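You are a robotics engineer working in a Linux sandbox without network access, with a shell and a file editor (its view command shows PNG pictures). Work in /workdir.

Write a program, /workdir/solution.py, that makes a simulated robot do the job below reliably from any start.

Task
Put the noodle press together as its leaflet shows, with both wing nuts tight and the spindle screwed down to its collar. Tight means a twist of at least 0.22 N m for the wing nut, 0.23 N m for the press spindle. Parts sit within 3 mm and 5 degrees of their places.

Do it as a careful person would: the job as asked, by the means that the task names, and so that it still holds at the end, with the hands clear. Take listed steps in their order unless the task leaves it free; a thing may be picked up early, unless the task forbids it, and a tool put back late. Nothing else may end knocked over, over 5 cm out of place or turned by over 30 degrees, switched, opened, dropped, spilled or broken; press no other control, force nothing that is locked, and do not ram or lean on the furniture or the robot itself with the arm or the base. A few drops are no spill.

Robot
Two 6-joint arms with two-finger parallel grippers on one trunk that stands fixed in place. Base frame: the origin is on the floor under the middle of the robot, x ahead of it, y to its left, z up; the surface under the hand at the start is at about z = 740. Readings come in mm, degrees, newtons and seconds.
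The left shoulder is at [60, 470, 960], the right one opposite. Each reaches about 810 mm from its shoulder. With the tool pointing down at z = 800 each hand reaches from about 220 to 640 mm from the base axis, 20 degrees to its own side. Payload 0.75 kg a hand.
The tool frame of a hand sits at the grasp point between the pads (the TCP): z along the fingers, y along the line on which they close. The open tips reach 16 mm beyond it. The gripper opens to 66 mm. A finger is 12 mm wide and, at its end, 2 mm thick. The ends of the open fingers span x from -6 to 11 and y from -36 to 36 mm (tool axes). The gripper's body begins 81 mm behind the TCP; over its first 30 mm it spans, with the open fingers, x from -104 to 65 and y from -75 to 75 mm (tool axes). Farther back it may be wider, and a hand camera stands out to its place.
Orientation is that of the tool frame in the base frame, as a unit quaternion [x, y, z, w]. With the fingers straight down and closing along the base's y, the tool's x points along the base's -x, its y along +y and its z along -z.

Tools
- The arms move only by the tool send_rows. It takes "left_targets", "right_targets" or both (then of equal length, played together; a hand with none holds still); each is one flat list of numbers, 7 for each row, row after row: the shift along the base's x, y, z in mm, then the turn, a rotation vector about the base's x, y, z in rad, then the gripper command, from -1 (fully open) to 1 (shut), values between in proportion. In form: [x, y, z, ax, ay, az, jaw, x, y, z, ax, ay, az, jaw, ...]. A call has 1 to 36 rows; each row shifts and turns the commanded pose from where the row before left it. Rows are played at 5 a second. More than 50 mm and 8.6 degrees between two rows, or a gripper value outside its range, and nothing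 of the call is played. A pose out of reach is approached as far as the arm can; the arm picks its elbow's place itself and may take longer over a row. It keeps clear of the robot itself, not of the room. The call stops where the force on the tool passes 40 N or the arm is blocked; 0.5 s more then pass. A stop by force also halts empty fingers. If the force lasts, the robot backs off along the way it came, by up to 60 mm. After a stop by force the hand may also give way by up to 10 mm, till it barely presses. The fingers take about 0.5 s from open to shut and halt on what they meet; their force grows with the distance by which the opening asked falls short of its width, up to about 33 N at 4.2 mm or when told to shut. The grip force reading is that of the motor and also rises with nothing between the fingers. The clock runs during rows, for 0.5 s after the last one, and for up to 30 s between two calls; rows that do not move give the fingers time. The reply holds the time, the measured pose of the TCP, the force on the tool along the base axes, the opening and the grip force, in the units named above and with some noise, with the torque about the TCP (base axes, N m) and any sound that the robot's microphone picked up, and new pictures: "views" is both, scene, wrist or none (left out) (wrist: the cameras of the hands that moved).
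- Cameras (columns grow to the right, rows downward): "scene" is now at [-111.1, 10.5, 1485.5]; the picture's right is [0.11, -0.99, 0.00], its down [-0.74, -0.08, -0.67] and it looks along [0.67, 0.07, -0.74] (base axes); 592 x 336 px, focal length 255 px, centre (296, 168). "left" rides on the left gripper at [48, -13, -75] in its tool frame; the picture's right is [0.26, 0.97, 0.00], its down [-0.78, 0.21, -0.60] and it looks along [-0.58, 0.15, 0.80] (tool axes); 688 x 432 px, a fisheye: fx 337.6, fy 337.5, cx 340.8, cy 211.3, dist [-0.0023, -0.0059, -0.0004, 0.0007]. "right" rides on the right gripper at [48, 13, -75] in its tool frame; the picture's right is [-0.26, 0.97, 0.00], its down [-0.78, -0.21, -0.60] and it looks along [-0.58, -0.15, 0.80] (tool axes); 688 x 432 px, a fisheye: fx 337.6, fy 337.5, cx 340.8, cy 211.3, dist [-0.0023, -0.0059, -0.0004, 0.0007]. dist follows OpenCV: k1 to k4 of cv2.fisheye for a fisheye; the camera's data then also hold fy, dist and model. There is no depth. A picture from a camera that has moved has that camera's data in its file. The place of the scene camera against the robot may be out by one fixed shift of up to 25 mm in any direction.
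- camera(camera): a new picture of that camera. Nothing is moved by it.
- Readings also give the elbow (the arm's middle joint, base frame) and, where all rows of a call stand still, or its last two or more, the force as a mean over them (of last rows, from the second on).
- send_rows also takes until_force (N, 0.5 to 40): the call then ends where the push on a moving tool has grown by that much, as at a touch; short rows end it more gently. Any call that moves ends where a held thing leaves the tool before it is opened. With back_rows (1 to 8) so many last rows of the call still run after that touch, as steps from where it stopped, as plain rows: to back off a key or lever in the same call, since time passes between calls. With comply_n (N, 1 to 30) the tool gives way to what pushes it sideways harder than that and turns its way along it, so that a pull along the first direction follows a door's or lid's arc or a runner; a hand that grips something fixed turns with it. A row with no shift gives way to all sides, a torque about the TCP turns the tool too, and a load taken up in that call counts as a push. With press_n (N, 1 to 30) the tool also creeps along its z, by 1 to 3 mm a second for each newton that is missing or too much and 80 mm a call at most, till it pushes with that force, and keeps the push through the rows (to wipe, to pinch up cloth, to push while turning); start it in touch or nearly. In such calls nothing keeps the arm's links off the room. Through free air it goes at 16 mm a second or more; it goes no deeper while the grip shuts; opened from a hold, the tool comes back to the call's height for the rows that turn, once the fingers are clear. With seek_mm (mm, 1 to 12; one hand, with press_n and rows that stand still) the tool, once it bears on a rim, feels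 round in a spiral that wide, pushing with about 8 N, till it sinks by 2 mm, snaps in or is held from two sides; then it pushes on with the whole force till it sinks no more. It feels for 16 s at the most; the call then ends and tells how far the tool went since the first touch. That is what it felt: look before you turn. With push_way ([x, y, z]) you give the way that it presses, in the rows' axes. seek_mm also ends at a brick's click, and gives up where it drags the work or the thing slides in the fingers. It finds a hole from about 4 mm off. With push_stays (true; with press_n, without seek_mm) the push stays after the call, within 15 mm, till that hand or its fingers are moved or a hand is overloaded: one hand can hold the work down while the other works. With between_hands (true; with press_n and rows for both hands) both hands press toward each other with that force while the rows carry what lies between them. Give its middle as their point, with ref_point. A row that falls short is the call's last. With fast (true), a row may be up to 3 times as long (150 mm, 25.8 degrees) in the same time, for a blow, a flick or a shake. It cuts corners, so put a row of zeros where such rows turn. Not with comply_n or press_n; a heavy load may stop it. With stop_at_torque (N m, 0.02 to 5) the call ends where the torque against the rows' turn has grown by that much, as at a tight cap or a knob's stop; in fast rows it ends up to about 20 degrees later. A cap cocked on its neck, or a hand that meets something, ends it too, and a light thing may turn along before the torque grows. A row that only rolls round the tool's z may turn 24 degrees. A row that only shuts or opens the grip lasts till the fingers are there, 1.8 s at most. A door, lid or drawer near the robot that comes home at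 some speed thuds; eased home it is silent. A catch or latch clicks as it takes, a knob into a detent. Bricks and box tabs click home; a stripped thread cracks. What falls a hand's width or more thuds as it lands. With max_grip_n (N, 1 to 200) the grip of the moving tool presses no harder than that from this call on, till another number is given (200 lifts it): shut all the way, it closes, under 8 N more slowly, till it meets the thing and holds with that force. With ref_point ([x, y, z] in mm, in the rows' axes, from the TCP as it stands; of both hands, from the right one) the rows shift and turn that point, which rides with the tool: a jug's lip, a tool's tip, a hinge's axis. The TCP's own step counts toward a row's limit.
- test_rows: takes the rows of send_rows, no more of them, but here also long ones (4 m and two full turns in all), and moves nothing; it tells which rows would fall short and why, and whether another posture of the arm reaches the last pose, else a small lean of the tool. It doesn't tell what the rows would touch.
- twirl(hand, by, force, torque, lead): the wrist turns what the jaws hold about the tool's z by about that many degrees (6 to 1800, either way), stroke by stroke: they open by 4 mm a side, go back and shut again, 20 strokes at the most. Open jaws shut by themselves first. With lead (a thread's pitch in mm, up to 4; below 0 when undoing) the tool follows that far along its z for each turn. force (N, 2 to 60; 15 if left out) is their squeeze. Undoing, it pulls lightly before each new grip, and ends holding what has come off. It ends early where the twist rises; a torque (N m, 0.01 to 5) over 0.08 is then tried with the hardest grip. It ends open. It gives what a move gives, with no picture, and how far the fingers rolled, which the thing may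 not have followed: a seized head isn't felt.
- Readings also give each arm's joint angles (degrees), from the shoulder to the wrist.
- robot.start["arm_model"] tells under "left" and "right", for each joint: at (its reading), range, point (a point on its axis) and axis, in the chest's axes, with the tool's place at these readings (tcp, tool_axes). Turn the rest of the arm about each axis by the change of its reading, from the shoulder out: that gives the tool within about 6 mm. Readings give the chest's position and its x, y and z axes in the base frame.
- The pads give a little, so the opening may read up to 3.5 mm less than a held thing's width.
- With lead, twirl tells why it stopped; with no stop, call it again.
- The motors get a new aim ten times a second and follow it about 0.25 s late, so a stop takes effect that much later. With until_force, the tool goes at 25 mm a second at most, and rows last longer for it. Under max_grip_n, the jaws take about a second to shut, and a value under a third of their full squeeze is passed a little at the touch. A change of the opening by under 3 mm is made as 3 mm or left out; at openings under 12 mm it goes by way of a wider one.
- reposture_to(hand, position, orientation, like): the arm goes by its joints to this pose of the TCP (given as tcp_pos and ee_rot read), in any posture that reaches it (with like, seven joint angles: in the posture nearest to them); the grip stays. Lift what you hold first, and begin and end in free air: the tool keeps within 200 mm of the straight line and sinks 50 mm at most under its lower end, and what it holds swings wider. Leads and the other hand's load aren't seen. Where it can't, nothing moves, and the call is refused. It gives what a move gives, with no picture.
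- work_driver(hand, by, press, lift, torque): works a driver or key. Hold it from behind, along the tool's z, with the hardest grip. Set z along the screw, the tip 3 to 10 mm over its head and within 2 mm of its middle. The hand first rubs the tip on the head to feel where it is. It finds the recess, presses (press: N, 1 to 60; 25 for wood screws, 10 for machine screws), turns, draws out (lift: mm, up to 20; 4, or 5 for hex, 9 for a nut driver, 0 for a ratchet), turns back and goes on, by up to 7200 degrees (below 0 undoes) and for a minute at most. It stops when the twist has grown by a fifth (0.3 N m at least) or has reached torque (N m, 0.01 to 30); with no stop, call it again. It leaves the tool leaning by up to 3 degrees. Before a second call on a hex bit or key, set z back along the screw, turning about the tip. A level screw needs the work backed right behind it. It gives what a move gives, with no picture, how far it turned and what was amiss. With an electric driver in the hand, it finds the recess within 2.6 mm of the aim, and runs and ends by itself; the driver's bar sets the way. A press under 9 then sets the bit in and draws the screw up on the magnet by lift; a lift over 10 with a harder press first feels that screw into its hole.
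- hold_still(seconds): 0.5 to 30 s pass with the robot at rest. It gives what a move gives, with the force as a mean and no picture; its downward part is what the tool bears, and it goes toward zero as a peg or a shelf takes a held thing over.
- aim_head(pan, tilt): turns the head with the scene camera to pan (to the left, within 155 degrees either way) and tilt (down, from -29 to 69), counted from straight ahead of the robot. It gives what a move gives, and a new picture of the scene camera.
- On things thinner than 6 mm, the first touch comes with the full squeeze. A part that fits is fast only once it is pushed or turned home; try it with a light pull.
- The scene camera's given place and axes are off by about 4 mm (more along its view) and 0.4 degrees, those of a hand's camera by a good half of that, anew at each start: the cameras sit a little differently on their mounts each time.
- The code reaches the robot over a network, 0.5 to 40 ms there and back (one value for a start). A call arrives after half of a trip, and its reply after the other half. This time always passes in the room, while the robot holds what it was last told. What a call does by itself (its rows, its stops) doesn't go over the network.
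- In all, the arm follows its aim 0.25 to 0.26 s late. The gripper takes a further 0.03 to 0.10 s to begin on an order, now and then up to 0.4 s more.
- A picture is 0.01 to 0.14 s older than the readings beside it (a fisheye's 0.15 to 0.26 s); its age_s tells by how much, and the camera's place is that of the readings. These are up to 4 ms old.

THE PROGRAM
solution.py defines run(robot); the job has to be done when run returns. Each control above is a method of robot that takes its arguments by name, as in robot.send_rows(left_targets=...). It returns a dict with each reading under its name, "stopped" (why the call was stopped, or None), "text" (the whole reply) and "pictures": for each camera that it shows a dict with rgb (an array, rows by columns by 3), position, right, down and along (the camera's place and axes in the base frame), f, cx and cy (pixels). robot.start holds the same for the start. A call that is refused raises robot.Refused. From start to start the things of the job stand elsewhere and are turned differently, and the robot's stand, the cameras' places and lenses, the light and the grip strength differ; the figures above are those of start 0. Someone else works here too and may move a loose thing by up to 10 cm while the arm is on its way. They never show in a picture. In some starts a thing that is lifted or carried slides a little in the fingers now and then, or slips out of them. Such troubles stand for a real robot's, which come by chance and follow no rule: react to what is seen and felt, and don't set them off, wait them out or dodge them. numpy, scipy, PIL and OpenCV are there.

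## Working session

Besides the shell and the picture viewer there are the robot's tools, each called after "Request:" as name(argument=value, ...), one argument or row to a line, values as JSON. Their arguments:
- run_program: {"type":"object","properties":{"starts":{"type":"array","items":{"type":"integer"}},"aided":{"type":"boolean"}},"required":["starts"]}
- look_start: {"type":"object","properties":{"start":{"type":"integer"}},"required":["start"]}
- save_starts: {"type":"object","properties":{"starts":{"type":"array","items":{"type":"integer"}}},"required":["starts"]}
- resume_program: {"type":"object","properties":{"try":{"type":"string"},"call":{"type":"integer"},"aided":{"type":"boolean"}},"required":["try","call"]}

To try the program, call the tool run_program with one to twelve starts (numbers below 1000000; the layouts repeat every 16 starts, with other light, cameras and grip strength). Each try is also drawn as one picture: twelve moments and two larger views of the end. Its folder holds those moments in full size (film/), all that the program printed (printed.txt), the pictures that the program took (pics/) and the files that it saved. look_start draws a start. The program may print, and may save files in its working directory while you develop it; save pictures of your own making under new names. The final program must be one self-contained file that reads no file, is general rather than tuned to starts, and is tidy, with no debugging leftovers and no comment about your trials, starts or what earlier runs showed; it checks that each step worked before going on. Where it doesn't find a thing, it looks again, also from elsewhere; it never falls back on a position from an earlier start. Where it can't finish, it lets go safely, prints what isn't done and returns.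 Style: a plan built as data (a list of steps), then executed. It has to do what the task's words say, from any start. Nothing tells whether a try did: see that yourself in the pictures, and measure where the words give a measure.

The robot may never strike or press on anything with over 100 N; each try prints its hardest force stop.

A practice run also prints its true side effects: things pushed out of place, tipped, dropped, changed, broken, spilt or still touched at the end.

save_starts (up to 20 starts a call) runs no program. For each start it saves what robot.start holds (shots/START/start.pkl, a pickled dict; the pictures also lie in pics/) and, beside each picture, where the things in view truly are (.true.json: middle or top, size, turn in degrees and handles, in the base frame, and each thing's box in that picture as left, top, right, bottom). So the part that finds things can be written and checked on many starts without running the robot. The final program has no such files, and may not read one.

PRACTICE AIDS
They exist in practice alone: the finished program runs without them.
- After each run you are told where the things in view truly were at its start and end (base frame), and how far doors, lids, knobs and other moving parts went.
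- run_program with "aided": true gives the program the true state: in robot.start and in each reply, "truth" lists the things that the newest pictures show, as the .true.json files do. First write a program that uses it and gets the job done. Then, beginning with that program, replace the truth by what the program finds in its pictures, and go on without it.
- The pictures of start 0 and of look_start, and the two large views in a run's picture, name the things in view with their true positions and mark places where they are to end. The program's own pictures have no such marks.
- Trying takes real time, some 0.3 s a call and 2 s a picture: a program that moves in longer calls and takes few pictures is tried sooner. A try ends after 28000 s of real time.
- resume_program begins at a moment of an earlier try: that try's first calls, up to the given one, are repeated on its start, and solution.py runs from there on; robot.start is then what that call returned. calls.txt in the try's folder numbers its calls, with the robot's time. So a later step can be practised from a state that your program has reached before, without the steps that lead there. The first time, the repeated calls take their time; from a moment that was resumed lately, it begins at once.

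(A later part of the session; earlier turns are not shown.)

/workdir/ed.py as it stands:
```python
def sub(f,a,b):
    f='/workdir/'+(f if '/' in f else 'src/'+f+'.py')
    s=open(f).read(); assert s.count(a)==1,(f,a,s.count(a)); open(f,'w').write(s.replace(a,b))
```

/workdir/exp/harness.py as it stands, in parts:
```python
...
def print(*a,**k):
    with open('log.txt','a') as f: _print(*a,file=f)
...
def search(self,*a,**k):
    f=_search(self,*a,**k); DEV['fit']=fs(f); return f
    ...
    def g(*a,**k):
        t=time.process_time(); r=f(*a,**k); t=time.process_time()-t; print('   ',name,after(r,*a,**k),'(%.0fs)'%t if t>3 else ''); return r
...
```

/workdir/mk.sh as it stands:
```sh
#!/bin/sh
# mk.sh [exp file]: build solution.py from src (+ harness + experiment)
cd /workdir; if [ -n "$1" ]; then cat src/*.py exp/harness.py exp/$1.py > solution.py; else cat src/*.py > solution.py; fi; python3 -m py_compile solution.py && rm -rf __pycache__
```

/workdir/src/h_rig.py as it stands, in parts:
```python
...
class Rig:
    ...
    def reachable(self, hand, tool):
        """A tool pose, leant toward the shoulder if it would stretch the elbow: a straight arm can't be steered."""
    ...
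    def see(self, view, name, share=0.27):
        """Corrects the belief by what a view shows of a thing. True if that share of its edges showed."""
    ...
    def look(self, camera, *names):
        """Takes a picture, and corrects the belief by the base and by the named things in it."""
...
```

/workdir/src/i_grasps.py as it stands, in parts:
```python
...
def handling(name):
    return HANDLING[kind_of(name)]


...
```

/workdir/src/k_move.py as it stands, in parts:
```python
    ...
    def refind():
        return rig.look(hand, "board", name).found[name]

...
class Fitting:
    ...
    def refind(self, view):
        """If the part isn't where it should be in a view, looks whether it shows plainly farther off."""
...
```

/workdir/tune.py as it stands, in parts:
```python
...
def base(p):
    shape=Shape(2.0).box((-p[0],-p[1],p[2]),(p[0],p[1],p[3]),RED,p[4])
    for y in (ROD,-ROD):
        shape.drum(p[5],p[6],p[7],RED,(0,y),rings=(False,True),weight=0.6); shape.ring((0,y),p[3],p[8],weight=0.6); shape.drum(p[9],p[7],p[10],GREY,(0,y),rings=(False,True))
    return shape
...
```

```bash
cd /workdir && cat exp/harness.py exp/full.py; head -c 2500 runs/052_start101/log.txt
```

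```text
# ---- development harness
import pickle, time, os, traceback
_print=print
def print(*a,**k):
    with open('log.txt','a') as f: _print(*a,file=f)
def say(*a): print(*a); _print(*a)
np.set_printoptions(precision=2, suppress=True, linewidth=200)
NAMES={'press base':'base','noodle press board':'board','drying stand':'stand','press spindle':'spindle','spacer sleeve':'sleeve','cradle plate':'cradle','cross bar':'bar','noodle die':'die','press barrel':'barrel','piston':'piston','wing nut':'nut'}
def truth_things(things):
    out={}; multi={'sleeve':[],'nut':[]}
    for t in things:
        n=NAMES.get(t['name'])
        if not n: continue
        yaw=t['yaw']+90*(n in('base','board','stand','cradle','bar','spindle')); h=t['size'][2]
        T=pose(t['centre'],rot(Z,yaw)@rot(X,t['tilt']))@pose((0,0,-h/2 if n!='board' else 6))
        if t['tilt']==0 and n!='board': T[2,3]=t['foot_top_z'][0]
        if n in multi: multi[n].append(T)
        else: out[n]=(KIT[n],T)
    for n,L in multi.items():
        for side,T in zip(('left','right'),sorted(L,key=lambda T:-T[1,3])): out[n+' '+side]=(KIT[n],T)
    return out
DEV=dict(n=0,log=[])
_call=Rig.call
def call(self,name,**a):
    if time.time()-DEV.setdefault('t0',time.time())>DEV.get('limit',4500): raise TimeoutError('real time')
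    r=_call(self,name,**a); DEV['n']+=1
    if r.get('truth'): DEV['truth']=r['truth']
    DEV['log'].append((DEV['n'],name,a,{k:(v if k!='pictures' else {c:{x:y for x,y in p.items() if x!='rgb'} for c,p in v.items()}) for k,v in r.items()}))
    if r['stopped'] or 'out of reach' in r['text']: print(' #%d'%DEV['n'],name,'STOPPED',r['stopped'],[l for l in r['text'].split('\n') if 'reach' in l])
    snd=[l for l in r['text'].split('\n') if 'sound' in l or 'heard' in l]
    if snd: print(' #%d'%DEV['n'],snd)
    return r
Rig.call=call
def overlay(rig,view,tag=''):
    im=cv2.resize(np.clip(view.rgb,0,255).astype('uint8')[...,::-1],None,fx=2,fy=2,interpolation=cv2.INTER_CUBIC)
    e=Edges(view,rig.bodies())
    if len(e):
        off,q=e.match(1.5)
        for p,o,qq in zip(e.uv,off,q): cv2.circle(im,tuple(int(x) for x in np.rint((p+0.5)*2-0.5)),1,(0,255,0) if qq*np.exp(-o*o/2)>0.3 else (255,0,255),-1)
    cv2.imwrite('ov%03d%s.jpg'%(DEV['n'],tag),im if view.owner=='scene' else im[::-1,::-1],[1,88])
def fs(f): return 'none' if f is None else '%.2f/%.0f z%.1f'%(f.share,f.support,np.linalg.norm(f.z))
def ps(T,ref=None):
    if ref is not None: T=inv(ref)@T
    return '%s %s'%(T[:3,3].round(1),np.degrees(rotvec(T)).round(1))
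def truth_of(rig,name):
    return [(t['centre'],t['yaw'],t['tilt']) for t in DEV.get('truth',[]) if NAMES.get(t['name'])==kind_of(name)]
_search=Fit.search
def search(self,*a,**k):
    f=_search(self,*a,**k); DEV['fit']=fs(f); return f
Fit.search=search
_see=Rig.see
def see(self,view,name,**k):
    r=_see(self,view,name,**k); view.__dict__.setdefault('tried',{})[name]=DEV['fit']
    if k: print('    refind',name,r,DEV['fit'],near_truth(self,name))
    return r
Rig.see=see
_look=Rig.look
def look(self,camera,*names):
    v=_look(self,camera,*names); DEV['n']+=camera=='scene'; keep(self,v); s=' #%d look %s'%(DEV['n'],camera)
    for n,f in v.tried.items():
        s+=' | %s %s%s'%(n,f,'' if v.found[n] else ' NO')
        if n not in('base','board'): s+=' '+near_truth(self,n)
    print(s); overlay(self,v); return v
Rig.look=look
def world(rig):
    """shift from belief world to true world"""
    b=[t for t in DEV.get('truth',[]) if t['name']=='noodle press board']
    if b: DEV['board']=np.array(b[0]['centre'],float)+6*Z
    return pose(DEV['board'])@inv(rig.where('board')) if 'board' in DEV else np.eye(4)
def near_truth(rig,n):
    if n not in rig.belief.anchors: return 'lost'
    T=world(rig)@rig.where(n); c=apply(T,shape_of(n).centre); L=sorted(truth_of(rig,n),key=lambda t:np.linalg.norm(c-t[0]))
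    return 'at%s t%.0f'%(c.round().astype(int),angle_between(T[:3,2],Z))+(' err%s y%.0f t%.0f'%((c-L[0][0]).round(1),L[0][1],L[0][2]) if L else '')
_settle=Rig.settle
def settle(self,hand,goal,within=1.2,tries=5,back=Z):
    errs=[]
    for _ in range(tries+1):
        d=difference(goal,self.tool(hand)); errs.append('%.1f|%.0f'%(np.linalg.norm(d[:3]-(d[:3]@back)*back),-d[:3]@back))
        if _==tries: ok=False; break
        ok=_settle(self,hand,goal,within,1,back)
        if ok: break
    print('    settle',' '.join(errs)); return ok
Rig.settle=settle
def checkpoint(rig,tag,**extra):
    st={k:v for k,v in rig.__dict__.items() if k not in('robot','reply','keep_out','arms','belief')}
    pickle.dump(dict(st=st,arms={h:a.__dict__ for h,a in rig.arms.items()} if 0 else {h:{k:v for k,v in a.__dict__.items() if k!='lens'} for h,a in rig.arms.items()},lens={h:a.lens.__dict__ for h,a in rig.arms.items()},belief=rig.belief.__dict__,n=DEV['n'],board=DEV.get('board'),extra=extra),open('cp_%s.pkl'%tag,'wb'))
    print('CHECKPOINT',tag,'call',DEV['n'],'clock',rig.reply['clock'])
def restore(robot,path):
    c=pickle.load(open('/workdir/runs/'+path,'rb')); now=robot.start; robot.start=pickle.load(open('/workdir/shots/0/start.pkl','rb')); rig=Rig(robot); robot.start=rig.reply=now; rig.__dict__.update(c['st'])
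    for h,d in c['arms'].items(): rig.arms[h].__dict__.update(d); rig.arms[h].lens.__dict__.update(c['lens'][h])
    for h,a in rig.arms.items():
        q=read_joints(h,robot.start)
        if np.abs(q-a.q).max()>0.02: a.q=a.aim=q; say('RESYNCED',h)
    rig.belief.__dict__.update(c['belief']); DEV['n']=c['n']; rig.keep_out=keep_out_zones(rig)
    if c.get('board') is not None: DEV['board']=c['board']
    return rig,c['extra']
def tell(p):
    G=p.grasp['tool']; a,b=p.start@G,p.end@G; pt=apply(G,PAD)
    return '%s %s %.1f%s pt%s w%.0f take %.0f/%.0f put %.0f/%.0f'%(p.name,p.hand[0],p.cost,' fall%.0f'%p.fall if p.fall is not None else ' VIA%s'%p.end[:3,3].round().astype(int),pt.round().astype(int),p.grasp['width'],angle_between(a[:3,2],-Z),yaw_of(-a[:3,2]),angle_between(b[:3,2],-Z),yaw_of(-b[:3,2]))
def trace(cls,name,after):
    f=getattr(cls,name) if cls else globals()[name]
    def g(*a,**k):
        t=time.process_time(); r=f(*a,**k); t=time.process_time()-t; print('   ',name,after(r,*a,**k),'(%.0fs)'%t if t>3 else ''); return r
    setattr(cls,name,g) if cls else globals().__setitem__(name,g)
trace(Fitting,'enter',lambda r,s,feeling:'%s feel=%s off %s'%(r,feeling,ps(s.offset())))
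trace(Fitting,'lower',lambda r,s:ps(s.offset())+' ASTRAY'*(not r))
trace(Fitting,'line_up',lambda r,s:'%s doubt %.2f'%(ps(s.offset()),s.doubt()[0]))
trace(Rig,'gauge',lambda r,s,v:fs(r))
trace(None,'plan_carry',lambda r,*a:'PLAN '+tell(r))
trace(None,'take',lambda r,rig,p:'width %.1f grip off %s'%(rig.arms[p.hand].width,ps(rig.grip(p.hand)@p.grasp['tool'])))
trace(None,'hunt',lambda r,v,n,*a,**k:n+' '+' '.join('%.0f/%.2f%s'%(merit(f),f.share,f.pose[:3,3].round().astype(int)) for f in r[:1]+r[-1:]))
trace(None,'lay',lambda r,rig,n,T:n+' '+near_truth(rig,n)+' dz%.1f'%(rig.where(n)[2,3]-T[2,3]))
trace(None,'examine',lambda r,rig,n,p:'%s %s'%(n,r))
trace(None,'seen_in_seat',lambda r,rig,n:'%s %s %s'%(n,r and ps(rig.where(n),seat_of(rig,n)),near_truth(rig,n)))
trace(None,'easiest',lambda r,rig,n,b:'%s %.1f'%(n,r))
def wstate(W):
    rig,h=W.rig,W.hand; arm=W.arm
    return 'roll %.1f tq %.2f w%.0f tool %s F%s'%(np.degrees(arm.q[5]),W.twist(),arm.width,(rig.tool(h)[:3,3]-W.tool(np.degrees(arm.q[5]))[:3,3]).round(1),np.round(rig.reply[h+'_contact_force']))
trace(Wrench,'approach',lambda r,W:'%s tilt %.0f %s'%(W.hand,angle_between(W.lean[:,2],-Z),wstate(W)))
trace(Wrench,'engage',lambda r,W,h,o:'%s %s h%.1f'%(r,wstate(W),h))
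_roll=Wrench.roll
def roll(W,to,step,**o):
    r=_roll(W,to,step,**o)
    if o or step<3: print('      roll',r,wstate(W))
    return r
Wrench.roll=roll
SHOTS=[]
def keep(rig,view):
    raw=dict(view.raw,rgb=cv2.imencode('.png',np.asarray(view.raw['rgb']))[1]) if 0 else {k:v for k,v in view.raw.items() if k!='rgb'}
    SHOTS.append(dict(n=DEV['n'],owner=view.owner,picture=raw,pose=view.pose,truth=DEV.get('truth'),world=world(rig),arms={h:(rig.belief.links(h,a.q),a.width) for h,a in rig.arms.items()},things={n:rig.where(n) for n in rig.belief.anchors}))
_vinit=View.__init__
def vinit(self,picture): _vinit(self,picture); self.raw=picture
View.__init__=vinit
def tr(rig):
    h=[h for h in HANDS if rig.arms[h].held]
    return '%s F%s'%(ps(rig.where(rig.arms[h[0]].held),rig.where('base')),np.round(rig.reply[h[0]+'_contact_force'])) if h else ''
_lower=Fitting.lower
def lower(self):
    g,s=Rig.glide,Rig.stir
    def glide(r,h,goal,*a,**k):
        z=(inv(r.where('base'))@goal@r.grip(h))[2,3]; x=g(r,h,goal,*a,**k); print('      glide to %.0f'%z,tr(r)); return x
    def stir(r,h,*a,**k):
        s(r,h,*a,**k); print('      stir',a,tr(r))
    Rig.glide,Rig.stir=glide,stir
    try: return _lower(self)
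    finally: Rig.glide,Rig.stir=g,s
Fitting.lower=lower
def stack(rig):
    for t in DEV.get('truth',[]): DEV.setdefault('last',{})[t['name']]=t
    L=DEV.get('last',{})
    return ' '.join('%s%s t%d'%(k.split()[-1][:3],(np.array(L[k]['centre'])-L['press base']['centre'])[:2].astype(int).tolist(),L[k]['tilt']) for k in ('cradle plate','noodle die','press barrel','piston') if k in L and L[k]['centre'][2]>820).replace(', ',',')
trace(Rig,'swirl',lambda r,rig,h,*a:tr(rig))
trace(Fitting,'watch',lambda r,s:stack(s.rig)+' bel '+' '.join(ps(s.rig.where(n),s.rig.where('base')) for n in s.seen))
trace(None,'off_axis',lambda r,rig:'%s %s'%(r[:2].round(1),stack(rig)))
def steps(rig,first=0,last=len(PLAN),skip=()):
    line=[]
    for k in range(first,last):
        if k in skip: continue
        task,action,*a=PLAN[k]; action=globals()[action.__name__] if action.__name__ in globals() else action
        c0,t0=rig.reply['clock'],time.time(); DEV['fails']=0
        def act(rig,*a):
            try: action(rig,*a)
            except Setback as e: DEV['fails']+=1; say(' [%d #%d %s]'%(k,DEV['n'],e)); raise
        print('=== STEP',k,task); ok=perform(rig,task,act,*a)
        line.append('%d:%.0f'%(k,rig.reply['clock']-c0)); print('=== END',k,ok,'%.0f s sim %.0f real'%(rig.reply['clock']-c0,time.time()-t0))
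        pickle.dump(SHOTS,open('shots.pkl','wb'))
        if not ok: say('FAILED at step',k); break
        checkpoint(rig,'%02d'%(k+1))
    say('sim s by step',' '.join(line),stack(rig)); perform(rig,'clear',stand_clear)
def run(robot):
    t=time.time()
    try: main(robot)
    except Exception: print(traceback.format_exc()); say(traceback.format_exc()[-350:])
    pickle.dump(SHOTS,open('shots.pkl','wb')); pickle.dump(DEV['log'],open('log.pkl','wb')); import resource; say('real %.0f s, cpu %.0f, calls %d, %d MB'%(time.time()-t,time.process_time(),DEV['n'],resource.getrusage(0).ru_maxrss/1000))
def main(robot): steps(Rig(robot))
=== STEP 0 find the press
    hunt base 45/0.69[420 -97 752] 45/0.69[420 -97 752] 
 #5 look left | base 0.63/172 z1.9 | board 0.67/58 z1.3
    gauge 0.89/151 z2.3 
 #8 look right | base 0.69/265 z1.8 | board 0.66/46 z0.7
    gauge 0.94/174 z2.7 
=== END 0 True 19 s sim 17 real
CHECKPOINT 01 call 8 clock 19.2
=== STEP 1 find the parts
 #11 look left | base 0.64/158 z1.0 | board 0.68/75 z1.1
 #13 look left | base 0.62/236 z1.4 | board 0.82/83 z0.9
 #16 look right | base 0.51/223 z1.4 | board 0.64/43 z0.8
 #19 look right | base 0.62/177 z1.5 | board 0.78/112 z0.7
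 #21 look right | base 0.52/184 z0.7 | board 0.74/67 z1.1
 #23 look scene | base 0.72/81 z0.1 | board 0.67/61 z0.7
    hunt stand 85/0.49[ 473 -362  751] -51/0.21[ 473 -320  750] (7s)
    lay stand at[ 478 -366  775] t0 err[ 0.6 -1.2  0.1] y-90 t0 dz1.5 
    hunt bar 456/0.79[359 163 751] -206/0.08[ 455 -114  787] (11s)
    lay bar at[362 158 760] t0 err[ 0.3 -0.6  0.1] y-95 t0 dz1.2 
    hunt cradle 522/0.79[289 144 751] -162/0.16[ 461 -157  783] (20s)
    lay cradle at[292 140 759] t0 err[ 0.4 -0.5  0.2] y-90 t0 dz1.5 
    hunt die 214/0.61[464  73 751] -19/0.20[ 466 -404  762] (5s)
    lay die at[467  69 764] t0 err[ 0.3 -0.7  0.2] y-90 t0 dz1.5 
    hunt barrel 133/0.69[523 226 751] -85/0.09[ 453 -305  786] (13s)
    lay barrel at[526 223 790] t0 err[ 0.2 -1.2  0.7] y179 t0 dz1.0 
    hunt piston 100/0.72[427 305 739] -69/0.06[ 411 -262  773] (10s)
    lay piston at[430 302 769] t0 err[ 0.4 -1.5 -0.1] y-20 t0 dz1.2 
    hunt nut left 13/0.35[ 373 -352  760] -34/0.10[ 491 -285  770] (13s)
    lay nut left at[ 375 -345  761] t90 err[ 0.8 -1.3  0.1] y-167 t90 dz1.0 
    hunt nut right 7/0.32[ 223 -163  749] -34/0.10[ 491 -285  770] (13s)
    lay nut right at[ 227 -178  750] t89 err[-1.  -0.3  0.3] y0 t90 dz1.5 
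=== END 1 True 54 s sim 308 real
CHECKPOINT 02 call 23 clock 73.3
=== STEP 2 fetch parts that will be hard to reach
    easiest die 0.1 
    easiest die 0.1 
    easiest barrel 0.1 
    easiest barrel 0.1 
    easiest piston 0.1 
    easiest piston 0.1 
    easiest bar 0.3 
    easiest bar 0.3 
    easiest nut left 1.3 
    easiest nut left 1.3 
    easiest nut right 1.3 
    easiest nut right 1.2 
=== END 2 True 0 s sim 6 real
CHECKPOINT 03 call 23 clock 73.3
=== STEP 3 slide the cradle plate down the rods
 #25 look left | base 0.75/226 z1.0 | board 0.72/59 z0.6
 #28 look left | base 0.66/293 z1.7 | board 0.80/53 z0.7
    lay cradle at[292 140 759] t0 err[ 0.5 -0.4  0.2] y-90 t0 dz1.5 
    e
```

```bash
cd /workdir && cat > t30.py <<'E'
import re,glob,collections,numpy as np
S=collections.defaultdict(list)
for f in sorted(glob.glob('runs/0[45]*/log.txt')):
    L=open(f).read().split('\n')
    for i,l in enumerate(L):
        if l.strip().startswith('take width'):
            j=i-1; got=[]
            while j>0 and 'PLAN' not in L[j] and 'off_axis' not in L[j]:
                m=re.search(r'look \w+ \| base[^|]*\| board[^|]*\| (\w+)[ a-z]* ([\d.]+)/(\d+)',L[j])
                if m: got.append((m.group(1),float(m.group(2))))
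                j-=1
            if got: S[got[0][0]].append((max(g[1] for g in got),min(g[1] for g in got),f[5:-8]))
for k,v in S.items():
    a=np.array([x[:2] for x in v]); print(k,len(v),'best',np.percentile(a[:,0],[0,2,10,50]).round(2),'worst',np.percentile(a[:,1],[0,2,10,50]).round(2))
E
python3 t30.py; cat src/k_look.py
```

```text
cradle 52 best [0.6  0.72 0.75 0.87] worst [0.52 0.65 0.69 0.82]
die 71 best [0.37 0.37 0.41 0.58] worst [0.28 0.29 0.31 0.43]
barrel 53 best [0.5  0.54 0.58 0.65] worst [0.43 0.44 0.54 0.61]
piston 31 best [0.65 0.66 0.69 0.82] worst [0.46 0.52 0.59 0.78]
sleeve 45 best [0.34 0.37 0.42 0.56] worst [0.02 0.22 0.3  0.48]
bar 21 best [0.68 0.68 0.7  0.74] worst [0.63 0.63 0.64 0.71]
nut 58 best [0.31 0.38 0.44 0.53] worst [0.3  0.34 0.39 0.48]
spindle 15 best [0.42 0.42 0.43 0.62] worst [0.24 0.29 0.42 0.51]


# ------------------------------------------------------- looking with a hand
def rest_posture(hand):
    return np.radians([-10 if hand == "left" else 10, -25, 115, 0, 80, 0])


def park(rig, hand):
    if np.linalg.norm((rig.arms[hand].q - rest_posture(hand)) * LEVERS) > 60:
        rig.travel(hand, rest_posture(hand))


def call_nearer_hand(rig, point):
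    """The hand that is nearer to a point; the other one gets out of the way."""
    hand = min(HANDS, key=lambda hand: np.linalg.norm(point - shoulder(hand)))
    park(rig, other(hand))
    return hand


def go(rig, hand, tool, onward=(), speed=40.0):
    """Takes a hand to a pose. First the other arm makes way, if it is near that pose or the onward ones."""
    postures = rig.belief.joints(hand, np.array([tool, *onward]))
    if rig.clearance(hand, bodies=rig.arm_bodies(other(hand)))(postures).min() < ROOMY:
        park(rig, other(hand))
    try:
        rig.travel(hand, postures[0], speed)
    except Blocked:
        park(rig, other(hand))
        rig.travel(hand, postures[0], speed)


def vantage(rig, hand, point, elevation, distance, across=None, but=(), reach=15, avoid=()):
    """A posture in which a hand's camera has a free view of all within reach of a point, and of as much of the base as it can.

    If it can be, the view is across a given direction. The hand keeps clear of the bodies to avoid.
    """
    arm = rig.arms[hand]
    grid = np.meshgrid(np.arange(0, 360, 20), np.minimum(elevation + np.array([-10, 0, 12, 25]), 88),
                       distance * np.array([1, 1.25, 1.6, 2.1]), [18, 36, 54], np.arange(0, 360, 30))
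    azimuth, up, far, aim, roll = (g.ravel() for g in grid)
    R = Rotation.from_euler("ZYZ", np.c_[azimuth, -90 - up, roll], degrees=True).as_matrix()
    eyes = point - far[:, None] * R[:, :, 2]
    tools = np.tile(np.eye(4), (len(R), 1, 1))
    tools[:, :3, :3] = R @ turns(1, np.radians(aim))
    tools[:, :3, 3] = eyes - tools[:, :3, :3] @ arm.mounts[0][:3, 3]
    q = rig.belief.joints(hand, tools)
    cost = strain(q) + 2 * np.log(far / distance) + ((up - elevation) / 25) ** 2 + np.linalg.norm((q - arm.q) * LEVERS, axis=1) / 1500
    if across is not None:
        cost += 2.5 * (unit(R[:, :2, 2]) @ unit(across[:2])) ** 2
    order = np.argsort(cost)[:min(2000, np.isfinite(cost).sum())]
    order = order[rig.clearance(hand, FULL_OPENING, rig.obstacles(hand) + list(avoid))(q[order]) > ROOMY - 1]
    if not len(order):
        raise Setback("there is no place to look from")
    for shape, T in rig.arm_bodies(other(hand)) + rig.keep_out + rig.bodies(["base", "board", *but]):
        for offset in 8 * spins(4)[:, :3, 0]:
            depth = shape.cast(apply(inv(T), point + offset), unit(eyes[order] - point) @ T[:3, :3], 2.0)[0]
            cost[order] += 0.6 * (depth < far[order])
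    ring = spins(8)[:, :3, 0]
    around = point + np.vstack([reach * ring, 0.5 * reach * ring[::2], 15 * Z, -15 * Z])
    marks = apply(rig.where("base"), [(x, y, 18) for x in (-60, 60) for y in (-105, 0, 105)] + [(0, y, z) for y in (-ROD, ROD) for z in (70, 200)])
    shown = arm.sees(np.einsum("nkj,nji->nki", np.vstack([around, marks]) - tools[order, None, :3, 3], tools[order, :3, :3]))
    cost[order] -= 0.25 * shown[:, :len(around)].sum(1) + 0.12 * shown[:, len(around):].sum(1)
    return q[order[cost[order].argmin()]]


def look_from(rig, hand, posture, *names):
    rig.arms[hand].opening = FULL_OPENING
    rig.travel(hand, posture)
    return rig.look(hand, *names)


def views_of(rig, name, point, elevation, distance, avoid=()):
    """Views of a place where a part may be, each from across the one before."""
    hand, across = call_nearer_hand(rig, point), None
    while True:
        view = look_from(rig, hand, vantage(rig, hand, point, elevation, distance, across, [name], shape_of(name).radius, avoid), "board")
        across = point - view.pose[:3, 3]
        yield view


def overlook(rig, points):
    """Views from high over some points, and the scene camera's."""
    views = []
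    for point in points:
        hand = call_nearer_hand(rig, point)
        views.append(look_from(rig, hand, vantage(rig, hand, point, 78, 320, reach=140), "board"))
    park(rig, hand)
    return views + [rig.look("scene", "board")]


# -------------------------------------------------------- finding the parts
def look_at_base(rig, hand):
    """Corrects the belief about an arm and the base by each other."""
    point = apply(rig.where("base"), 40 * Z)
    park(rig, other(hand))
    for elevation in (60, 40, 80):
        view = look_from(rig, hand, vantage(rig, hand, point, elevation, 330, reach=120), "board")
        if view.found["base"]:
            return view
    raise Setback("the %s hand doesn't see the base" % hand)


def find_press(rig):
    """Finds the base, which stands in the middle of the board, and calibrates all cameras on it."""
    rig.keep_out = [(block((180, -600, 640), (1200, 600, BOARD_TOP + 205)), np.eye(4))]
    for hand in HANDS:
        park(rig, hand)
    ahead = BOARD_TOP, lambda p: np.where(np.all(np.abs(p[:, :2] - (480, 0)) < (270, 450), 1), BOARD_TOP, np.nan)
    for pan in (0, 25, -25):
        view = rig.picture("scene", rig.call("aim_head", pan=pan, tilt=48))
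        fits = hunt([view], "base", [ahead], [])
        if fits and fits[0].share > 0.42:
            break
    else:
        raise Setback("the base of the press doesn't show")
    middle = pose((*fits[0].pose[:2, 3], BOARD_TOP), rot(Z, wrap(yaw_of(fits[0].pose[:3, 0]), 180)))
    rig.belief.put("board", None, middle, spread_of((25, 25, 0), (0, 0, 1.5)))
    rig.belief.put("base", "board", np.eye(4), spread_of((1, 1, 0), (0, 0, 0.2)))
    rig.see(view, "base")
    rig.keep_out = keep_out_zones(rig)
    for hand in HANDS:
        rig.gauge(look_at_base(rig, hand))
    rig.belief.fix("board")
    rig.keep_out = keep_out_zones(rig)


def lay(rig, name, T):
    """A loose thing was seen at T."""
    rig.belief.put(name, None, grounded(shape_of(name), T, rig.keep_out[:1] + rig.bodies([name])), spread_of((1, 1, 0.5), (0.5, 0.5, 1)))
    rig.keep_out = keep_out_zones(rig)


def can_rest(rig, name, T):
    """Whether a thing at T would lie on the bench or on what stands there: neither sunk in nor afloat."""
    shape, bench = shape_of(name), floors_of(rig, name)[0][1]
    gap = gaps_to(rig.keep_out[:1] + rig.bodies([name]), apply(T, shape.inner)).min()
    return abs(gap) < 8 and np.isfinite(bench(apply(T, [shape.centre]))[0])


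def examine(rig, name, T):
    """Looks closely, from two sides, for a part at or near a pose. True if it lies there; the belief then has it."""
    shape = shape_of(name)
    point = apply(T, shape.centre)
    near = Shape().drum(130, TABLE_TOP, point[2] + min(shape.radius, 45), BLACK, point[:2]), np.eye(4)  # it may have been moved
    views = list(islice(views_of(rig, name, point, 60, 120 + 1.4 * shape.radius, [near]), 2))
    others, loose = rig.bodies([name, "board"]), spread_of(3, min(8, 250 / shape.radius))
    fits = [fit_near(views, shape, T, loose, others)]
    if fits[0].share < 0.55 or name not in rig.belief.anchors:
        fits += hunt(views, name, floors_of(rig, name, point), others, askew=1)
    fits = [fit for fit in fits if is_sure(name, fit) and can_rest(rig, name, fit.pose)]
    if fits:
        lay(rig, name, max(fits, key=merit).pose)
        if name == "piston":
            tell_ends_apart(rig, views)
    return bool(fits)


def tell_ends_apart(rig, views):
    """Finds out which end of the piston has the seat. If it lies, a hand looks at both."""
    flips, axis = (np.eye(4), about(29 * Z, OVER)), rig.where("piston")[:3, 2]
    for side in (1, -1) if abs(axis[2]) < 0.5 else ():
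        point = rig.middle("piston") + 42 * side * axis
        hand = call_nearer_hand(rig, point)
        views.append(look_from(rig, hand, vantage(rig, hand, point, 35, 130, np.cross(axis, Z)), "board"))
        rig.belief.loosen("piston", "pose", spread_of(2, 2))
        rig.see(views[-1], "piston")
    lay(rig, "piston", max((rig.where("piston") @ flip for flip in flips), key=lambda T: seat_mark(views, T)))


def is_sure(name, fit):
    """Whether a fit is the part itself. The more telling its colour, the fewer of its edges have to show."""
    shape = shape_of(name)
    telling = shape.colour not in (GREY, WHITE)
    gaps = [body.distance(apply(inv(T) @ fit.pose, shape.corners)).min() for body, T in fit.others if body.colour == shape.colour]
    if kind_of(name) == "nut" and min(gaps, default=np.inf) < 3 and (fit.support < 100 or min(gaps) < -5):
        return False  # a corner of something else that is yellow
    return fit.support > 20 and fit.share > (0.27 if telling else 0.38) and fit.fill() > max(0.45, 1.65 - 2.5 * fit.share - 0.3 * telling)


def searches(rig, name, views):
    """Lists of fits for a missing part: round where it was last seen, all over the bench, and last of all propped up on something."""
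    near = rig.last_seen.get(name)
    if near is not None:
        close = overlook(rig, [np.r_[near[:2], BOARD_TOP] + side * Y for side in (50, -50)])
        yield hunt(close, name, floors_of(rig, name), rig.bodies(["board"]), 0.5)
    for taken, points in zip((views, None), OVERLOOKS):
        yield hunt(taken or overlook(rig, apply(rig.where("board"), points)), name, floors_of(rig, name), rig.bodies(["board"]), 0.5)
    if near is not None and kind_of(name) in HANDLING:
        yield hunt(close, name, floors_of(rig, name, near, 150), rig.bodies(["board"]), 1, propped_lies(name))


def locate(rig, name, views=None):
    """Finds a loose part: where it was, or else at the likeliest places of each search."""
    if name in rig.belief.anchors:
        if examine(rig, name, rig.where(name)):
            return
        rig.lose(name)
    tried = []
    for fits in searches(rig, name, views):
        most = len(tried) + 2
        for fit in sorted(fits, key=lambda fit: not is_sure(name, fit)):
            point = apply(fit.pose, shape_of(name).centre)
            if len(tried) < most and all(np.linalg.norm(point - place) > 30 or merit(fit) > worth + 15 for place, worth in tried):
                tried.append((point, merit(fit)))
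                if examine(rig, name, fit.pose):
                    return
    raise Setback("the %s is nowhere to be seen" % name)


def survey(rig):
    """Finds all parts."""
    views, unsure = overlook(rig, apply(rig.where("board"), OVERLOOKS[0])), []
    for name in ("stand", "bar", "cradle", "die", "barrel", "piston", "nut left", "nut right"):
        rig.belief.anchors.pop(name, None)
        fits = hunt(views, name, floors_of(rig, name), rig.bodies(["board"]), askew=0.3)
        if fits and is_sure(name, fits[0]):
            lay(rig, name, fits[0].pose)
        elif name == "stand":
            locate(rig, name, views)
        else:
            unsure.append(name)
        if name == "stand":
            for part, place in ON_STAND.items():
                rig.belief.put(part, None, rig.where(name) @ pose(place, rot(Z, 90)), spread_of((2, 2, 0.5), (0.5, 0.5, 5)))
    for name in unsure:
        locate(rig, name, views)
    nuts = sorted((rig.where(name) for name in ("nut left", "nut right")), key=lambda T: -T[1, 3])
    for name, T in zip(("nut left", "nut right"), nuts):
        rig.belief.put(name, None, T, spread_of(1, 1))
```

```bash
cd /workdir && sed -n 1,110p src/i_grasps.py
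```

```text
# -------------------------------------------------------------------- grasps
PAD = np.array([3.5, 0, 8.0])  # the middle of a finger's end, in the tool frame
# A grasp, in the part's frame: the tool's pose as the fingers begin to shut (first) and once they hold; the part's width there;
# the fingers' opening before; and whether it holds the part exactly enough to fit it, or only serves to move it.
GRASP = np.dtype([("first", float, (4, 4)), ("tool", float, (4, 4)), ("cost", float), ("width", float), ("opening", float), ("fits", bool)])
STOP_OVER = 2.5  # the cost of setting a part down on the way
UPRIGHT, ON_SIDE, OVER = np.eye(3), rot(X, 90), rot(X, 180)


def spins(count):
    return np.array([pose(R=rot(Z, 360 * k / count)) for k in range(count)])


def resting(shape, R, point):
    """The pose of a shape, turned by R, whose middle is over a point and whose underside is level with it."""
    return pose(point - R @ shape.centre + Z * (R[2] @ shape.centre - (shape.corners @ R[2]).min()), R)


def pinches(points, width, opening, leans, closing=X, approach=-Z, fits=True):
    """Grasps with the pads at one of the (x, y, z, cost) points, the tool leaning about the closing line."""
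    leans = sorted({sign * lean for lean in leans for sign in (1, -1)})
    upright = np.c_[np.cross(closing, approach), closing, approach]
    tools = [(pose(point[:3], rot(closing, lean) @ upright) @ pose(-PAD), point[3] + 0.3 * (lean / 60) ** 2) for point in points for lean in leans]
    return np.array([(tool, tool, cost, width, opening, fits) for tool, cost in tools], GRASP)


class Handling:
    """How a kind of part is held and fitted.

    turns: how often it is alike in a full turn; length: given if its two ends are alike; rests: how it can lie, besides upright;
    topples: tilts from which it falls upright; sink: how much lower than the grasp the fingertips feel for what it lies on;
    entry: how far over its seat it begins to go in; start: how far it is sent in at first; slack: its play in its seat;
    falls: the least and the most that it may be let go over its seat; span: how far its holes are from its middle;
    elevations: from how high it is best seen going in, and once it is in; shows: the least share of its edges that then show.
    """

    def __init__(self, kind, grasps, turns, entry, elevations, shows, slack, start=10, falls=(0, 0), span=0, length=0, rests=(),
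                 topples=(), sink=0):
        grasps = np.concatenate(grasps)
        self.grasps = grasps[PALM_CLOUD.clearance(grasps["tool"], [(KIT[kind], np.eye(4))]) > 4]
        self.turns, self.entry, self.elevations, self.falls, self.span, self.sink = turns, entry, elevations, falls, span, sink
        self.start, self.shows, self.rests, self.topples = start, shows, [UPRIGHT, *rests], list(topples)
        self.play = spread_of((slack, slack, 0.5), (0.3, 0.3, 0.3))
        self.likes = spins(turns)
        if length:
            self.likes = np.vstack([self.likes, self.likes @ about(length / 2 * Z, OVER)])


HANDLING = {kind: Handling(kind, **how) for kind, how in {
    "cradle": dict(grasps=[pinches([(x, 0, z, 0.1 * (z - 10)) for x in (-27.6, 27.6) for z in (10.5, 12.5)], 6.7, 26, range(0, 51, 5)),
                           *(pinches([(24, y, 7, abs(y) / 100) for y in (-30, 0, 30)], 14, 32, range(0, 56, 5), closing, -X, False)
                             for closing in (Z, -Z))],
                   turns=2, entry=135, start=7, elevations=(10, 30), shows=0.4, slack=0.3, falls=(0, 100), span=ROD, topples=[rot(Y, 45)], sink=2.5),
    "die": dict(grasps=[pinches([(0, 0, 19, 0)], 58, 66, range(0, 71, 5)),
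                        pinches([(x, 0, 21, 0.8) for x in (-27, 27)], 4, 20, range(0, 56, 5), fits=False),
                        pinches([(0, 0, 11, 0)], 58, 66, range(115, 181, 5), fits=False)],
                turns=24, entry=8, elevations=(22, 30), shows=0.3, slack=0.4, topples=[rot(X, 70)]),
    "barrel": dict(grasps=[pinches([(0, 0, 63, 0), (0, 0, 50, 0.1)], 48.8, 66, range(0, 91, 10))],
                   turns=24, entry=15.5, elevations=(20, 30), shows=0.38, slack=1.0, length=75, rests=[ON_SIDE]),
    "piston": dict(grasps=[pinches([(0, 0, 52, 0)], 41, 58, range(0, 91, 10)),
                           pinches([(0, 0, z, 0.3) for z in (8, 29)], 41, 58, range(60, 181, 10), fits=False),
                           pinches([(9, 0, 28.8, 1.5)], 57.5, 66, [0], Z, -X, False)],
                   turns=24, entry=75, elevations=(18, 58), shows=0.33, slack=0.6, falls=(36, 42), rests=[ON_SIDE]),
    "sleeve": dict(grasps=[pinches([(0, 0, 76, 0), (0, 0, 60, 0.2)], 21.4, 38, range(0, 91, 10))],
                   turns=24, entry=121, elevations=(10, 30), shows=0.45, slack=0.6, falls=(0, 30), length=90, rests=[ON_SIDE]),
    "bar": dict(grasps=[pinches([(0, y, 12, (y / 50) ** 2) for y in range(-45, 46, 15)], 32, 50, range(0, 56, 5)),
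                        *(pinches([(7, 0, 8, 0)], 16, 30, range(0, 56, 5), closing, -X, False) for closing in (Z, -Z))],
                turns=2, entry=31, start=7, elevations=(10, 25), shows=0.38, slack=0.3, span=ROD, topples=[rot(Y, 50)], sink=2.5),
    "nut": dict(grasps=[pinches([(0, y, 16, 0.1 * abs(y) + abs(roll) / 40) for y in (-8.5, -6, -2, 2, 6, 8.5)], 39, 52,
                                range(0, 151, 5 + abs(roll) // 5), rot(Z, roll) @ X) for roll in (-10, 0, 10)],
                turns=2, entry=8, start=7.5, elevations=(12, 20), shows=0.32, slack=0.3, falls=(0, 2), rests=[ON_SIDE], sink=7),
    "spindle": dict(grasps=[pinches([(0, y, 73, abs(y) / 50) for y in (-15, 0, 15)], 16, 34, range(0, 56, 5)),
                            pinches([(x, 0, 39.5, 1) for x in (-3, 3)], 20.6, 36, range(55, 131, 5), Y)],
                    turns=2, entry=29.5, elevations=(25, 20), shows=0.32, slack=0.3, falls=(0, 10), rests=[rot(Y, 91)]),
}.items()}


def handling(name):
    return HANDLING[kind_of(name)]


def rough_grasps(rig, name):
    """More ways to take a part that is hard to reach: a nut across its hub from any side, all else with the tool askew."""
    T = rig.where(name)
    if kind_of(name) == "nut":
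        hub, foot = apply(T, 7 * Z), apply(T, KIT["nut"].corners)[:, 2].min()
        points = [(*apply(inv(T), np.r_[hub[:2], foot + height]), height / 12) for height in (12, 16, 21)]
        grasps = np.concatenate([pinches(points, opening - 18, opening, range(0, 61, 6), spin[:3, 0] @ T[:3, :3], -T[2, :3], False)
                                 for spin in spins(24) for opening in (42, 58)])
        grasps["cost"] += 5 * np.abs(grasps["tool"][:, 0, 1])  # on a wing's edge it would slide out
    else:
        ways = [(tilt, roll, back) for tilt in range(-26, 27, 13) for roll in range(-44, 45, 22) for back in (0, 5) if tilt or roll]
        grasps = np.tile(handling(name).grasps, (len(ways), 1))
        for askew, (tilt, roll, back) in zip(grasps, ways):
            askew["first"] = askew["tool"] @ about(PAD, rot(X, tilt) @ rot(Z, roll)) @ pose(-back * Z)
            askew["cost"] += 1 + (abs(tilt) + abs(roll)) / 40 + back / 5
            askew["opening"] = np.minimum(askew["opening"] + abs(roll) / 3, FULL_OPENING)
        grasps = grasps.ravel()
        grasps["fits"] = False
    tips = np.vstack([cloud.groups.reshape(-1, 4)[:, :3] + 0.01 * side * Y for side, cloud in FINGER_CLOUDS.items()])
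    tips = tips[tips[:, 2] > -20]
    return grasps[[shape_of(name).distance(apply(tool, tips + np.sign(tips * Y) * opening / 2), True).min() > 2.5
                   for tool, opening in grasps[["first", "opening"]]]]


def ease(rig, hand, parts, grasps, rises, bodies, slack=np.inf):
    """What it costs to hold parts at these poses by these grasps, at each of some rises and those before it.
```

```bash
cd /workdir && cp -r src old/src_ctx14 && python3 - <<'E'
from ed import sub
sub('k_move','''    def refind():
        return rig.look(hand, "board", name).found[name]
''','''    def refind():  # a long part that has been pushed along its length still shows many of its edges
        return rig.see(rig.look(hand, "board"), name, share=0.48 if handling(name).span else 0.27)
''')
sub('k_look','''np.array([tool, *onward]))
    if rig.clearance''','''np.array([rig.reachable(hand, tool), *onward]))
    if rig.clearance''')
E
sed -n 1,74p src/e_arm.py; ./mk.sh full
```

```text
# ---------------------------------------------------------------- kinematics
HANDS = ("left", "right")
UPPER_ARM, FOREARM, TOOL = np.array([59.5, 0, 300.0]), 300.0, 199.8
JOINT_LOW = np.radians([-175, -104, 2, -175, -105, -175])
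JOINT_HIGH = np.radians([175, 70, 178, 175, 126, 175])


def shoulder(hand):
    return np.array([60, 470 if hand == "left" else -470, 960.0])


def turns(axis, angles):
    """Rotation matrices about a base axis (1 for y, 2 for z)."""
    i, j = (axis + 1) % 3, (axis + 2) % 3
    R = np.zeros(np.shape(angles) + (3, 3))
    R[..., axis, axis] = 1
    R[..., i, i] = R[..., j, j] = np.cos(angles)
    R[..., j, i] = np.sin(angles)
    R[..., i, j] = -R[..., j, i]
    return R


def links(hand, q):
    """Poses of the forearm (at the elbow) and of the tool, for joints q (... x 6, rad, base frame's sense)."""
    q = np.asarray(q)
    upper = turns(2, q[..., 0]) @ turns(1, q[..., 1])
    fore = upper @ turns(1, q[..., 2]) @ turns(2, q[..., 3])
    forearm, tool = np.zeros((2,) + q.shape[:-1] + (4, 4))
    forearm[..., :3, :3], forearm[..., :3, 3] = fore, shoulder(hand) + upper @ UPPER_ARM
    tool[..., :3, :3] = fore @ turns(1, q[..., 4]) @ turns(2, q[..., 5])
    tool[..., :3, 3] = forearm[..., :3, 3] + FOREARM * fore[..., 2] + TOOL * tool[..., :3, 2]
    forearm[..., 3, 3] = tool[..., 3, 3] = 1
    return forearm, tool


def forward(hand, q):
    return links(hand, q)[1]


def inverse(hand, T):
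    """Joints for tool poses T, with the wrist bent forward. Out of reach, the elbow comes out straight."""
    w = T[..., :3, 3] - TOOL * T[..., :3, 2] - shoulder(hand)
    out, up = np.hypot(w[..., 0], w[..., 1]), w[..., 2]
    length, crank = np.linalg.norm(UPPER_ARM), np.arctan2(UPPER_ARM[0], UPPER_ARM[2])
    bend = np.arccos(np.clip((out ** 2 + up ** 2 - length ** 2 - FOREARM ** 2) / (2 * length * FOREARM), -1, 1))
    q0 = np.arctan2(w[..., 1], w[..., 0])
    q1 = np.arctan2(out, up) - np.arctan2(FOREARM * np.sin(bend), length + FOREARM * np.cos(bend)) - crank
    q2 = bend + crank
    R = np.swapaxes(turns(2, q0) @ turns(1, q1 + q2), -1, -2) @ T[..., :3, :3]
    return np.stack([q0, q1, q2, np.arctan2(R[..., 1, 2], R[..., 0, 2]), np.arccos(np.clip(R[..., 2, 2], -1, 1)),
                     np.arctan2(R[..., 2, 1], -R[..., 2, 0])], -1)


def difference(A, B):
    """The shift and turn, in base axes, from pose B to pose A."""
    return np.r_[A[:3, 3] - B[:3, 3], rotvec(A[:3, :3] @ B[:3, :3].T)]


def jacobian(hand, q):
    moved = forward(hand, q + 1e-4 * np.eye(6))
    here = forward(hand, q)
    return np.array([difference(T, here) for T in moved]).T / 1e-4


def read_joints(hand, reply):
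    """The joint readings, made finer by the reading of the tool's pose."""
    q = np.radians(np.array(reply[hand + "_joint angles"])[[0, 1, 3, 4, 5, 6]])
    q *= [1, 1, 1, 1, 1, 1] if hand == "right" else [-1, 1, 1, -1, 1, -1]
    read = pose(reply[hand + "_tcp_pos"], Rotation.from_quat(reply[hand + "_ee_rot"]).as_matrix())
    weight = np.r_[[1 / 0.1] * 3, [1 / 0.0007] * 3]
    J = weight[:, None] * jacobian(hand, q)
    return q + np.linalg.solve(J.T @ J + np.eye(6) / 0.0005 ** 2, J.T @ (weight * difference(read, forward(hand, q))))
```

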